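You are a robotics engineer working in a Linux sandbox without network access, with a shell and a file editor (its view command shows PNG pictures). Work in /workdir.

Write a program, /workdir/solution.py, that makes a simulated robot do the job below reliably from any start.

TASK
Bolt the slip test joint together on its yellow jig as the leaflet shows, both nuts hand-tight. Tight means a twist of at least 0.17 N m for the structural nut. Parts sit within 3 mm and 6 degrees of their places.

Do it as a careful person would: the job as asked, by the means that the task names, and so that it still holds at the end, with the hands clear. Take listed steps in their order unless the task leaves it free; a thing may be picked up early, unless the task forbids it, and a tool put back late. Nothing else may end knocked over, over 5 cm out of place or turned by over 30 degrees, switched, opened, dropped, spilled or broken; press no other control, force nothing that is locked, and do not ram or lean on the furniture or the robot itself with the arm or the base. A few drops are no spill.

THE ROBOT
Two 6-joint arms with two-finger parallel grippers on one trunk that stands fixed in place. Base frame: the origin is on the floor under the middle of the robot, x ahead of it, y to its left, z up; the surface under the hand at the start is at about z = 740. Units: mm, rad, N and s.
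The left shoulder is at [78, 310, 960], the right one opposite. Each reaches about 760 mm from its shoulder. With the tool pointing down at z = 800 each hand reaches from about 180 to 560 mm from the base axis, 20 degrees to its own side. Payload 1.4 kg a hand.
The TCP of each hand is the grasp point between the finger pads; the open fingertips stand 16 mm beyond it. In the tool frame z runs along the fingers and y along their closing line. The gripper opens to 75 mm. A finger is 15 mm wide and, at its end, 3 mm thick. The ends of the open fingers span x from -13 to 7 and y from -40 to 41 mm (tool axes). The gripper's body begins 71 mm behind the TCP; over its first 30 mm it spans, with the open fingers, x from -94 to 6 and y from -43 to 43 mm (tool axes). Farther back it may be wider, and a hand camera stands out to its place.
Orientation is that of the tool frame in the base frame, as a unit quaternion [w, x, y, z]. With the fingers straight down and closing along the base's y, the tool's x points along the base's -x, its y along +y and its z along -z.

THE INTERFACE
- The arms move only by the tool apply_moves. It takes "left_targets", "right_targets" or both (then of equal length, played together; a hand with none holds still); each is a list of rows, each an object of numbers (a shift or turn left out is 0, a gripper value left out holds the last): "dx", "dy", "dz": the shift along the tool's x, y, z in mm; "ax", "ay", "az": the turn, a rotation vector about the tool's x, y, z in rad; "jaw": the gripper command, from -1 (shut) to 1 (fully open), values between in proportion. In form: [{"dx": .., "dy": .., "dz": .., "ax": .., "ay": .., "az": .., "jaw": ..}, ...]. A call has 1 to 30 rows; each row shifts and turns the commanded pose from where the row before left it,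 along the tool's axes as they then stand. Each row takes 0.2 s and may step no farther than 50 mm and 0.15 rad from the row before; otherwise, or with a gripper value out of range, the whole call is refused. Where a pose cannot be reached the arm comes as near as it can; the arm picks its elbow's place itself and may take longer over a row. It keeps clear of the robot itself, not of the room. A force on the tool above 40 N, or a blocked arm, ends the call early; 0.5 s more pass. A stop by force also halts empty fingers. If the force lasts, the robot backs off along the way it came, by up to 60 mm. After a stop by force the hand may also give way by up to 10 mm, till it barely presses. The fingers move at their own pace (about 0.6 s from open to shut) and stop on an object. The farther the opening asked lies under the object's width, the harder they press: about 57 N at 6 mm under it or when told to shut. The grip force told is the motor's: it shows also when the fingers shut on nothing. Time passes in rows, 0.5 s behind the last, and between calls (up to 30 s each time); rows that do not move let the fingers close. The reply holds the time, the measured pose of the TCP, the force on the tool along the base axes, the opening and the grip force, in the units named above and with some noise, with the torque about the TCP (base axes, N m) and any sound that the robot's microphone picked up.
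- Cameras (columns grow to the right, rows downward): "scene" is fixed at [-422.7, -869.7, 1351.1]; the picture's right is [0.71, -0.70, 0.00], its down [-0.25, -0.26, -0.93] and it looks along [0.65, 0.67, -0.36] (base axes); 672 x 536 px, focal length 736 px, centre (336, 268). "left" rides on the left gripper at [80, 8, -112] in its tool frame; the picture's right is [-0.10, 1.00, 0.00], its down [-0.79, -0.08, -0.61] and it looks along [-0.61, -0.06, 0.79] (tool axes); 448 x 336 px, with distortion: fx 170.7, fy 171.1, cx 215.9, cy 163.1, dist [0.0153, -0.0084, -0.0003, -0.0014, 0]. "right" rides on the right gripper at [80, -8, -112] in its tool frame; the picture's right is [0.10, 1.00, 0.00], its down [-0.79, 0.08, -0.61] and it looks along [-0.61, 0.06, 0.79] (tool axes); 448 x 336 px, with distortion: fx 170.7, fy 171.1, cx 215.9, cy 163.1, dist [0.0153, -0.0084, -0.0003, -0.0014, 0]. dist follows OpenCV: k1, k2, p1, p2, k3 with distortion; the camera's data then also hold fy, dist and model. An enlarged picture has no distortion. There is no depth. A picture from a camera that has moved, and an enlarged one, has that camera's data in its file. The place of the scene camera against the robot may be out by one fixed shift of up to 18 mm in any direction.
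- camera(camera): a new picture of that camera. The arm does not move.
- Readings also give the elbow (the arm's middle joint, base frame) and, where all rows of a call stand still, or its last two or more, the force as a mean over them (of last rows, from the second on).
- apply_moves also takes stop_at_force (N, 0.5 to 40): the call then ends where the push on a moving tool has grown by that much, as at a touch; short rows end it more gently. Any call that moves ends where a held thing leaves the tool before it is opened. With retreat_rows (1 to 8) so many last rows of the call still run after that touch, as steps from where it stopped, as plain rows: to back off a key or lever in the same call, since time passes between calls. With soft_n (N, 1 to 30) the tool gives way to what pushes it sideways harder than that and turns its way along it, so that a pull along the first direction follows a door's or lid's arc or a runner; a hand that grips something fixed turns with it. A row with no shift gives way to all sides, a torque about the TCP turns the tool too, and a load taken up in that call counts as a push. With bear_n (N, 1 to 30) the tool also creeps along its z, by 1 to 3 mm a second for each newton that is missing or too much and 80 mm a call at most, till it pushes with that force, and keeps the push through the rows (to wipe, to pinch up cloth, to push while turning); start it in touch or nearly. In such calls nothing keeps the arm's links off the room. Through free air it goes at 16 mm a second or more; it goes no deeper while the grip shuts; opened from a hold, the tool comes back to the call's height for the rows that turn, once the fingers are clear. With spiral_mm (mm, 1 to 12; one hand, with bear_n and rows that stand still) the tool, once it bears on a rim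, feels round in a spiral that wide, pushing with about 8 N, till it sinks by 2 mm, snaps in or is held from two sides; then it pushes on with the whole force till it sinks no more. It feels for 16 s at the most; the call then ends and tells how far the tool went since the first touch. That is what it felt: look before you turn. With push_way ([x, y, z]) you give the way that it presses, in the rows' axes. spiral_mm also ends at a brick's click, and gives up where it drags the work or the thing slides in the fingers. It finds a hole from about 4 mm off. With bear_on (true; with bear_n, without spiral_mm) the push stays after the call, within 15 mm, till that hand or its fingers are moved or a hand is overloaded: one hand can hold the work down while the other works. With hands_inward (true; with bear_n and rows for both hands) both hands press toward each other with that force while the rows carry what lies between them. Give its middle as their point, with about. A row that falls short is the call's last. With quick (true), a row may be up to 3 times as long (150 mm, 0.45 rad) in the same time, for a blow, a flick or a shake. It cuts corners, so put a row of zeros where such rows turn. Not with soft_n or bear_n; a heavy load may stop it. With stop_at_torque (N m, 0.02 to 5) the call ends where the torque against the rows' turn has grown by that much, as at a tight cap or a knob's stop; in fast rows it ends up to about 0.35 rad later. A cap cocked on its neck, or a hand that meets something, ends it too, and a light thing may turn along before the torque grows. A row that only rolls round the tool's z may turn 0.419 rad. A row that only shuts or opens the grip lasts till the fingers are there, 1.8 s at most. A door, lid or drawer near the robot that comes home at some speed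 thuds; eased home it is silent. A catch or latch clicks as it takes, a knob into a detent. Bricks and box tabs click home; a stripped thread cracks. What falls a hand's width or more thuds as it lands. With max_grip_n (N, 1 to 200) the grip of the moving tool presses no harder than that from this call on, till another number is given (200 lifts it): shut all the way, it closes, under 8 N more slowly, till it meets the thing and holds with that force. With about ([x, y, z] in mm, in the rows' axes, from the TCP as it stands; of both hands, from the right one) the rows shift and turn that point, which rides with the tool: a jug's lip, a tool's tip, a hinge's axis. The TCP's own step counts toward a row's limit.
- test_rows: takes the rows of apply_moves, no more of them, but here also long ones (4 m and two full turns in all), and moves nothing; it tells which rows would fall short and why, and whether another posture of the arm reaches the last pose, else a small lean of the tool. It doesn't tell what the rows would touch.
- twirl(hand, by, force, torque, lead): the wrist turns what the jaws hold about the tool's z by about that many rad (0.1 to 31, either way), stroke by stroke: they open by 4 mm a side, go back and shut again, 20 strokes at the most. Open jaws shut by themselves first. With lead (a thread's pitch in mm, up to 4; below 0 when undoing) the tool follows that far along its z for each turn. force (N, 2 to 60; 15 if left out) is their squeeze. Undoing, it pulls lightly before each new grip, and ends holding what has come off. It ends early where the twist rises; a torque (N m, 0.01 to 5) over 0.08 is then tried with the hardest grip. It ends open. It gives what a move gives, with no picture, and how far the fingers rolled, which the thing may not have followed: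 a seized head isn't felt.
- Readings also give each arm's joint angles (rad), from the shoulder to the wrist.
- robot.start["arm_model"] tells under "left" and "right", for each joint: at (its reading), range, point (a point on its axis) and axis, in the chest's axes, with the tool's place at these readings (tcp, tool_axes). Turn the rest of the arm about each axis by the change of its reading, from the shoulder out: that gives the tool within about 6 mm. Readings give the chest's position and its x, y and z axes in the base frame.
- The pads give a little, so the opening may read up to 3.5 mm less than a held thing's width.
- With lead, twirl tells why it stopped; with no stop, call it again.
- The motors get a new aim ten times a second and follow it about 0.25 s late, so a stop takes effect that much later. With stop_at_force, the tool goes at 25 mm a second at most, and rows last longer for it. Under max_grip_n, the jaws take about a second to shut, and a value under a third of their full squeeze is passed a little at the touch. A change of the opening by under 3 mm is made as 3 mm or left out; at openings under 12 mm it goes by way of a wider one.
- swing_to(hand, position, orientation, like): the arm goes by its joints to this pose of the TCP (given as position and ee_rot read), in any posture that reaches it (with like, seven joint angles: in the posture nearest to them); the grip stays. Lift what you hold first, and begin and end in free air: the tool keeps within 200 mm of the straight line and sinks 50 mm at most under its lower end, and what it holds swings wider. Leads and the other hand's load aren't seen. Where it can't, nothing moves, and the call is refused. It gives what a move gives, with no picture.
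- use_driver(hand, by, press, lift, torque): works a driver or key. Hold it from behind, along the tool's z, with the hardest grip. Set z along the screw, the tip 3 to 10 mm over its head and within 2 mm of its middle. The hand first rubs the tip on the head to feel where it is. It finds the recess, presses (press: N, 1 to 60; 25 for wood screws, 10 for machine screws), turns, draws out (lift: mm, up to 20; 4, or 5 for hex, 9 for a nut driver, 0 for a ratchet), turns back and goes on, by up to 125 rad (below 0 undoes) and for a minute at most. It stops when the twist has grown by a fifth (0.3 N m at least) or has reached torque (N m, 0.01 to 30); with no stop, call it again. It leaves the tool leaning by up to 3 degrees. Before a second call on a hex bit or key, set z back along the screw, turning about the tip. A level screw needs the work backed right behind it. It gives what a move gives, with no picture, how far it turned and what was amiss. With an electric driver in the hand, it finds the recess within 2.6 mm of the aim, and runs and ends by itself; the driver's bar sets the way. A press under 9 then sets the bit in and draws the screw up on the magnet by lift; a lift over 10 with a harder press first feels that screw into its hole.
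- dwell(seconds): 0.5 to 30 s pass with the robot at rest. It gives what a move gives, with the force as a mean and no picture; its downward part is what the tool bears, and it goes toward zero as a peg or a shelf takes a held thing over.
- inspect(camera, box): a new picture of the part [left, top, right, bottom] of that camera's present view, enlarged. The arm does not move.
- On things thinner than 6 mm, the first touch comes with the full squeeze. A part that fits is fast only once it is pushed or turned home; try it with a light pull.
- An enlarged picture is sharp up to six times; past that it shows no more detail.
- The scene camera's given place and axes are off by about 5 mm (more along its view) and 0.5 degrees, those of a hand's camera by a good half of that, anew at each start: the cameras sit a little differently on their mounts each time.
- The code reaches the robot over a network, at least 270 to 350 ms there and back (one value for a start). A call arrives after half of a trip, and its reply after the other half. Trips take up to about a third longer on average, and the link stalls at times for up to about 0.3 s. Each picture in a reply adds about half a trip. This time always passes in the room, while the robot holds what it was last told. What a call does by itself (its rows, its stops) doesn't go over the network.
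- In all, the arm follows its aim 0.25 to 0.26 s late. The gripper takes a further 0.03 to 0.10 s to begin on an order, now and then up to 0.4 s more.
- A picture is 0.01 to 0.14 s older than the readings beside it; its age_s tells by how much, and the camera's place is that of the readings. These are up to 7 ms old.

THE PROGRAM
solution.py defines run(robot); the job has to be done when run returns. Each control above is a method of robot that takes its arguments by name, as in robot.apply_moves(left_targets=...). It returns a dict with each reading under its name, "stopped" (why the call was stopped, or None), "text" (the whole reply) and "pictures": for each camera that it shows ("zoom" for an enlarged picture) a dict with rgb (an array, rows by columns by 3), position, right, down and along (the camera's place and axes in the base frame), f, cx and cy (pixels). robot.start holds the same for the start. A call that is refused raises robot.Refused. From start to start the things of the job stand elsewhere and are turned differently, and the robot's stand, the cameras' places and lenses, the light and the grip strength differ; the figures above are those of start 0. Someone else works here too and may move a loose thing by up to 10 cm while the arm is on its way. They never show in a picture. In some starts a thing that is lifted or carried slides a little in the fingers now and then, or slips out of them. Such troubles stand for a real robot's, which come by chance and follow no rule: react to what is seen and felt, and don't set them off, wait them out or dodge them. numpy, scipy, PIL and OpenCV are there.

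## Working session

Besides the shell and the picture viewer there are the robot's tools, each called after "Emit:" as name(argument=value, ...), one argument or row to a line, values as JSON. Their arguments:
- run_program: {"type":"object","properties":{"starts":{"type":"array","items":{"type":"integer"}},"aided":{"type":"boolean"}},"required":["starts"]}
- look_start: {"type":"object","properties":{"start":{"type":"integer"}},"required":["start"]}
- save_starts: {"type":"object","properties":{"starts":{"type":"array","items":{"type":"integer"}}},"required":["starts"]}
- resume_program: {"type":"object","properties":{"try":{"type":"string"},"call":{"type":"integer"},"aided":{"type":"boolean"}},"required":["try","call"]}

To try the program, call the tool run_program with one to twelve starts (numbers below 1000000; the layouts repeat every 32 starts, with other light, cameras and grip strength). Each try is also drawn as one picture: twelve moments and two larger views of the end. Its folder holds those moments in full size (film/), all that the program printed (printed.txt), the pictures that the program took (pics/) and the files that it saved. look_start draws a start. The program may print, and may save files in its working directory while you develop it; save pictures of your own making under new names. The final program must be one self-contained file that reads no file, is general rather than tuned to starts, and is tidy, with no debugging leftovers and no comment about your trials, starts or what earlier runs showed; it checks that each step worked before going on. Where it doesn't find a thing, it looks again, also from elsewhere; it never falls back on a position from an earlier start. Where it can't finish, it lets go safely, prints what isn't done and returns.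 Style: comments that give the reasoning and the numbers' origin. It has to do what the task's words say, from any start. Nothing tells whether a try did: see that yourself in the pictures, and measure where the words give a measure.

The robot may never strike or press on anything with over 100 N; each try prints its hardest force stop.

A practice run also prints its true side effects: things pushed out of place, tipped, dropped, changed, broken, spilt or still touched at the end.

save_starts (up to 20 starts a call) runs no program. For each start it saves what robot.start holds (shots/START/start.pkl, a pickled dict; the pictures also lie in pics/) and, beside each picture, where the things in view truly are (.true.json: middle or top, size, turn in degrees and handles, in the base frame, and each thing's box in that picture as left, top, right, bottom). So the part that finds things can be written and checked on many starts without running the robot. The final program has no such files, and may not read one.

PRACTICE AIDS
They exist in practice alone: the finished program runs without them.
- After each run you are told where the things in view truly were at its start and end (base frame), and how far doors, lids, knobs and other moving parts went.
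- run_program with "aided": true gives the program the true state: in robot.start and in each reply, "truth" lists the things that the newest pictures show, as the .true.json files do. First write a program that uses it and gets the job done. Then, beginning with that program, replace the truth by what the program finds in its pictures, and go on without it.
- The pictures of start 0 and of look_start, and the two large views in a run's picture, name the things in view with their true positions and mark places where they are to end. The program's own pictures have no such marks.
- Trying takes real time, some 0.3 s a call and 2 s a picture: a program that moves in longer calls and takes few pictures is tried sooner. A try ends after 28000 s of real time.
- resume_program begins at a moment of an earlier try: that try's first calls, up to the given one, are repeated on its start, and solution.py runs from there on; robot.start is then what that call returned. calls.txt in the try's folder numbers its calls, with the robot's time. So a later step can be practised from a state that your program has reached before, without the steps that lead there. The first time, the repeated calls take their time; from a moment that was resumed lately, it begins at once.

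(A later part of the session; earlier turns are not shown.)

```bash
cd /workdir && cat > /tmp/m.py <<'E'
import glob,sys,os
from PIL import Image,ImageDraw
def mont(d,lo,hi,out,cols=6):
    fs=[f for f in sorted(glob.glob(d+'/pics/*.png')) if lo<=int(os.path.basename(f).split('_')[0])<=hi]
    W,H=260,195
    rows=(len(fs)+cols-1)//cols
    im=Image.new('RGB',(W*cols,H*rows))
    for i,f in enumerate(fs):
        t=Image.open(f).convert('RGB').resize((W,H))
        ImageDraw.Draw(t).text((3,3),os.path.basename(f),fill=(255,255,0))
        im.paste(t,((i%cols)*W,(i//cols)*H))
    im.save(out)
mont('runs/029_start1038',222,292,'v/c.png')
mont('runs/029_start1034',176,222,'v/d.png')
E
python3 /tmp/m.py; ls runs/029_start1038/pics | head -5
```

```text
000_left.json
000_left.png
000_right.json
000_right.png
000_scene.json
```

View /workdir/v/c.png

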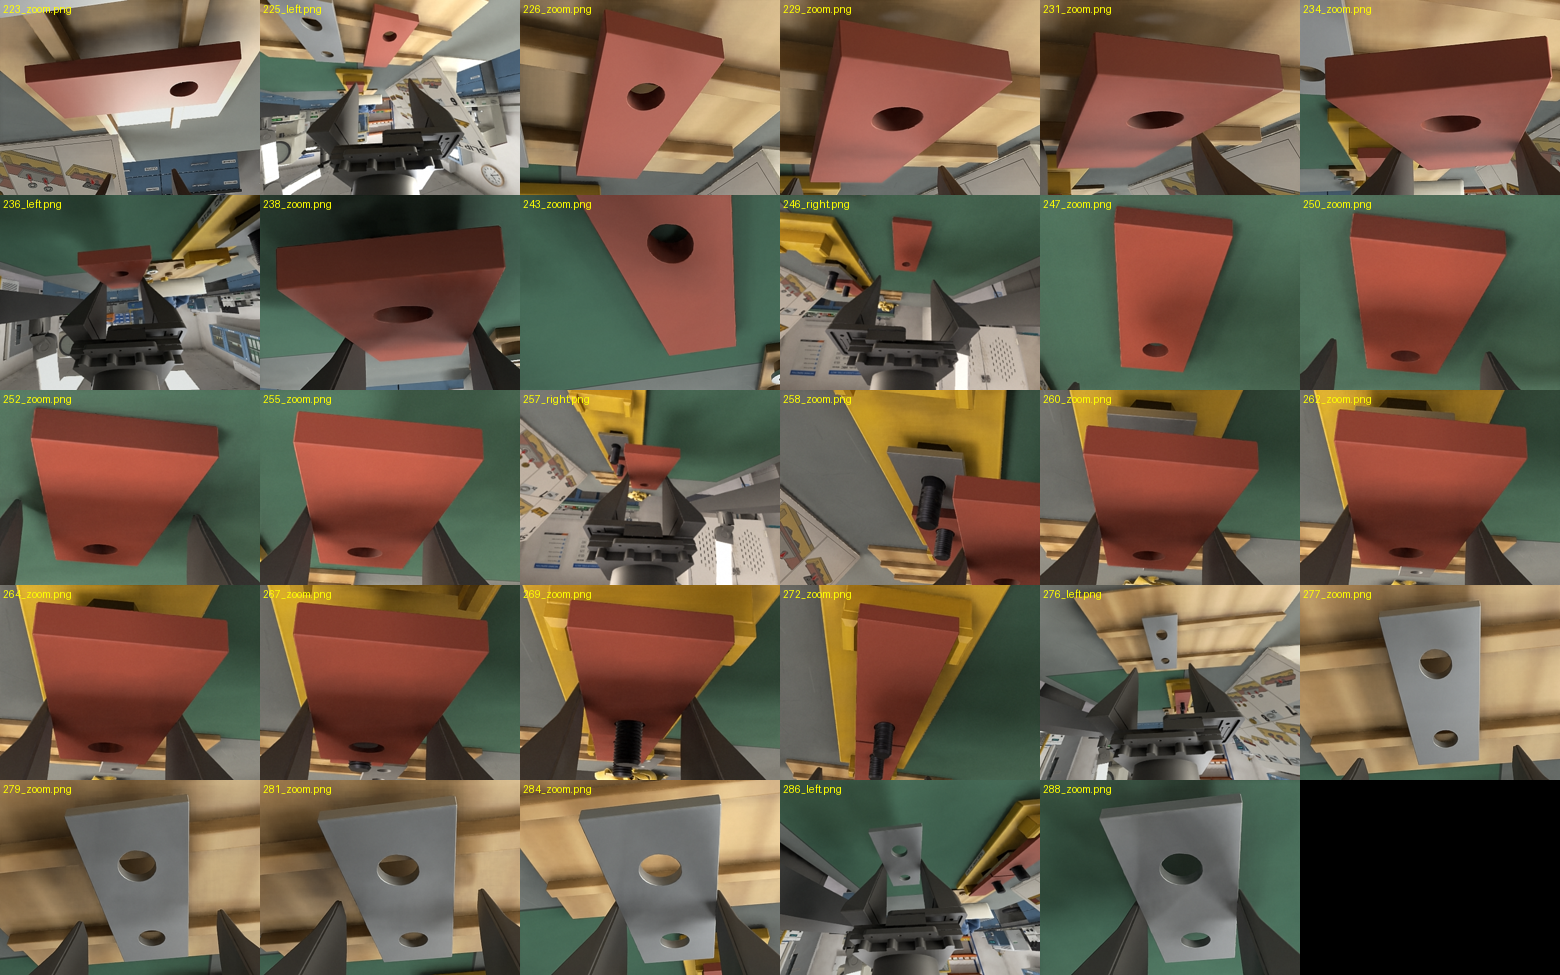

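View /workdir/v/d.png

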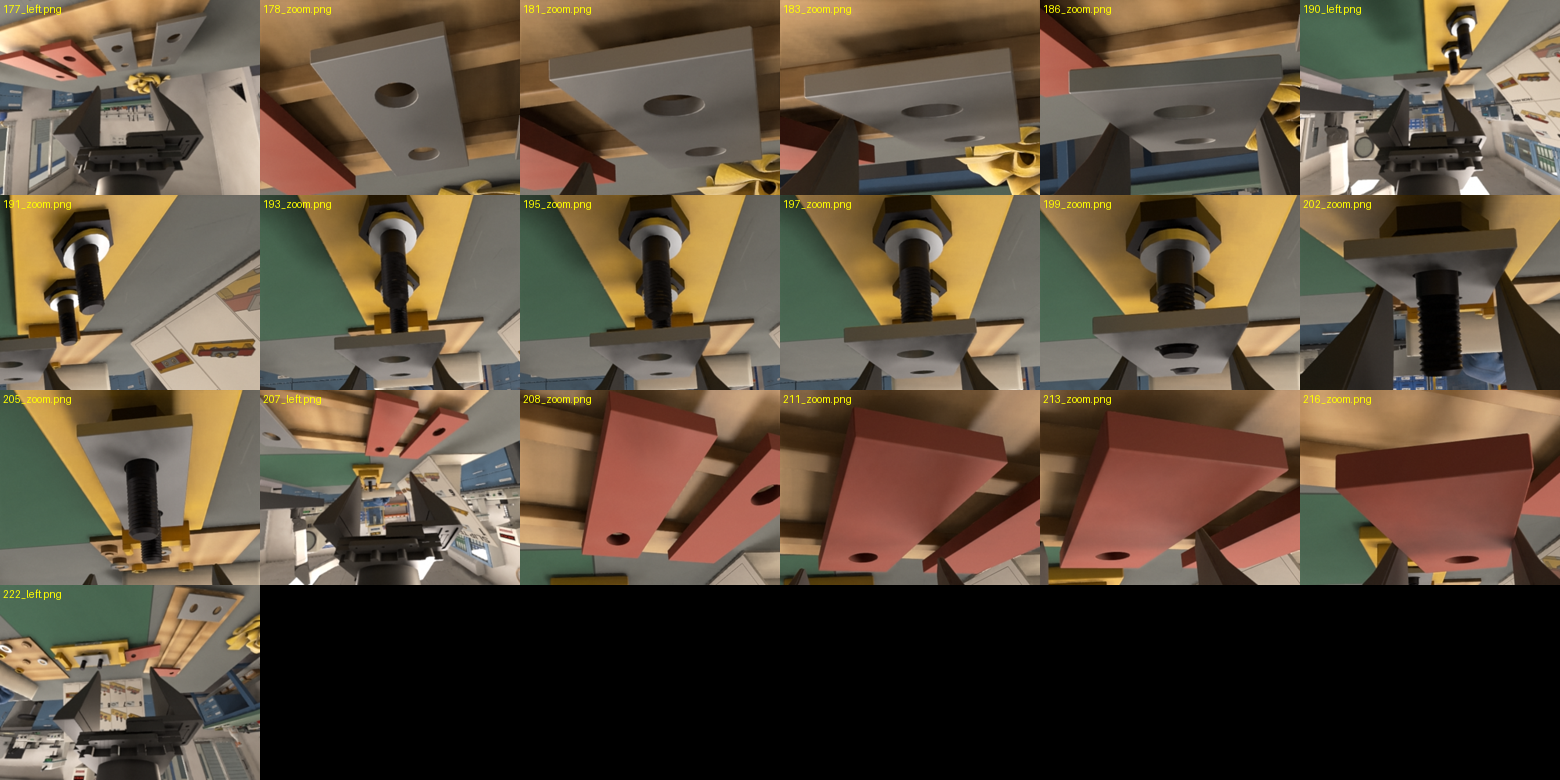

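```bash
cd /workdir && sed -i "s/1038',222,292/1038',284,335/; s/1034',176,222/1034',213,268/" /tmp/m.py && python3 /tmp/m.py
```

```text
(no output)
```

View /workdir/v/c.png

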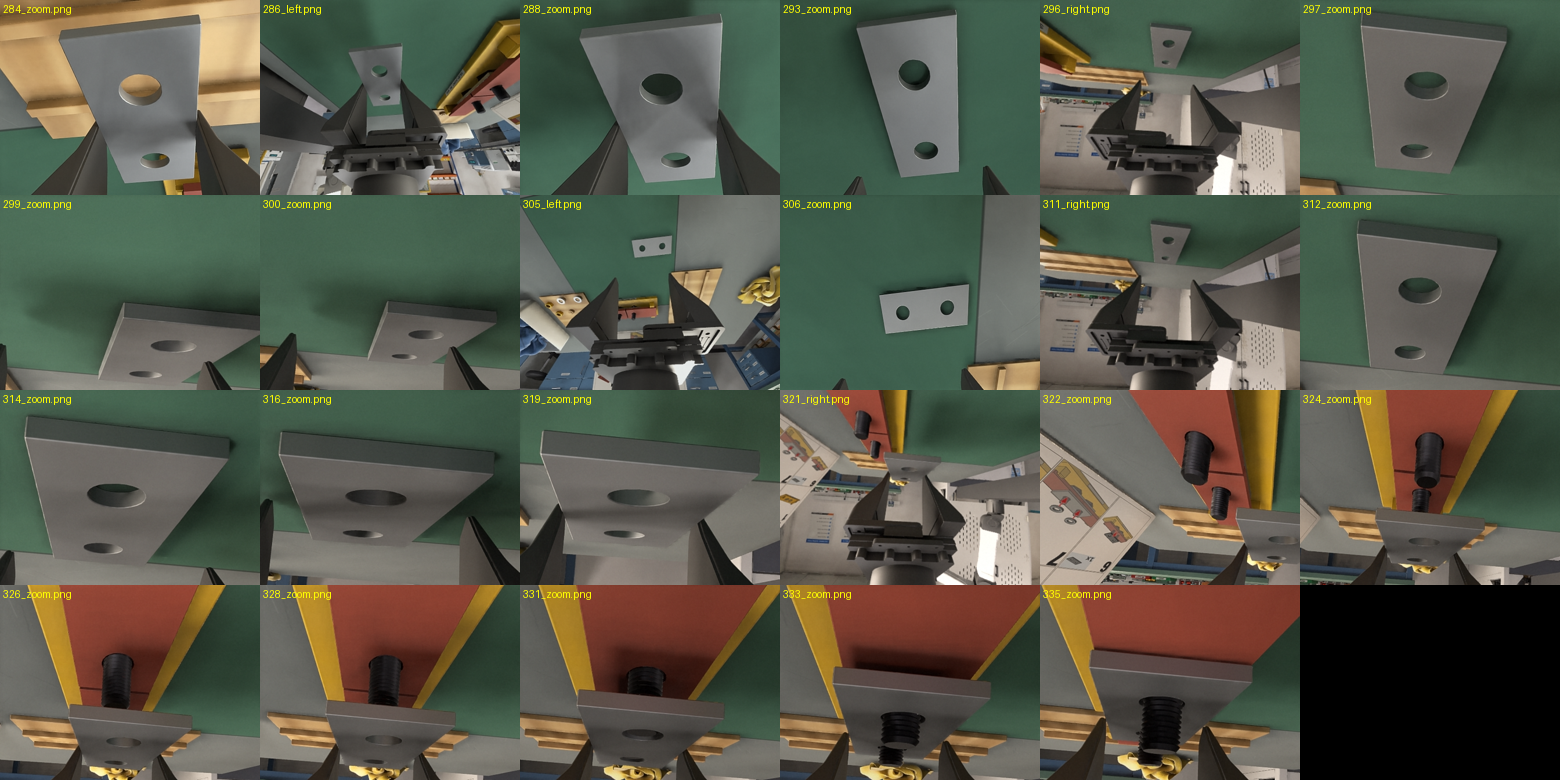

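View /workdir/v/d.png

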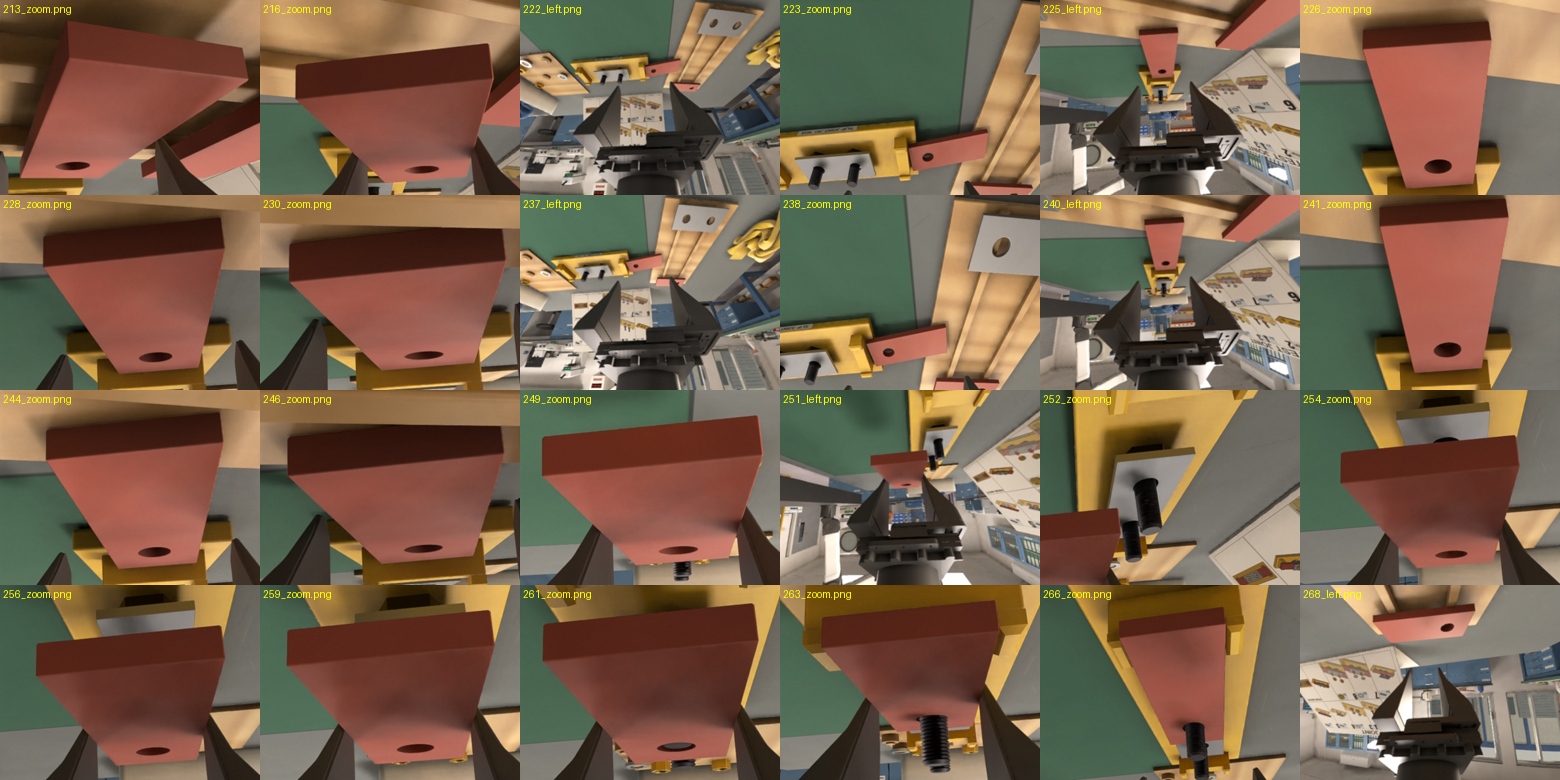

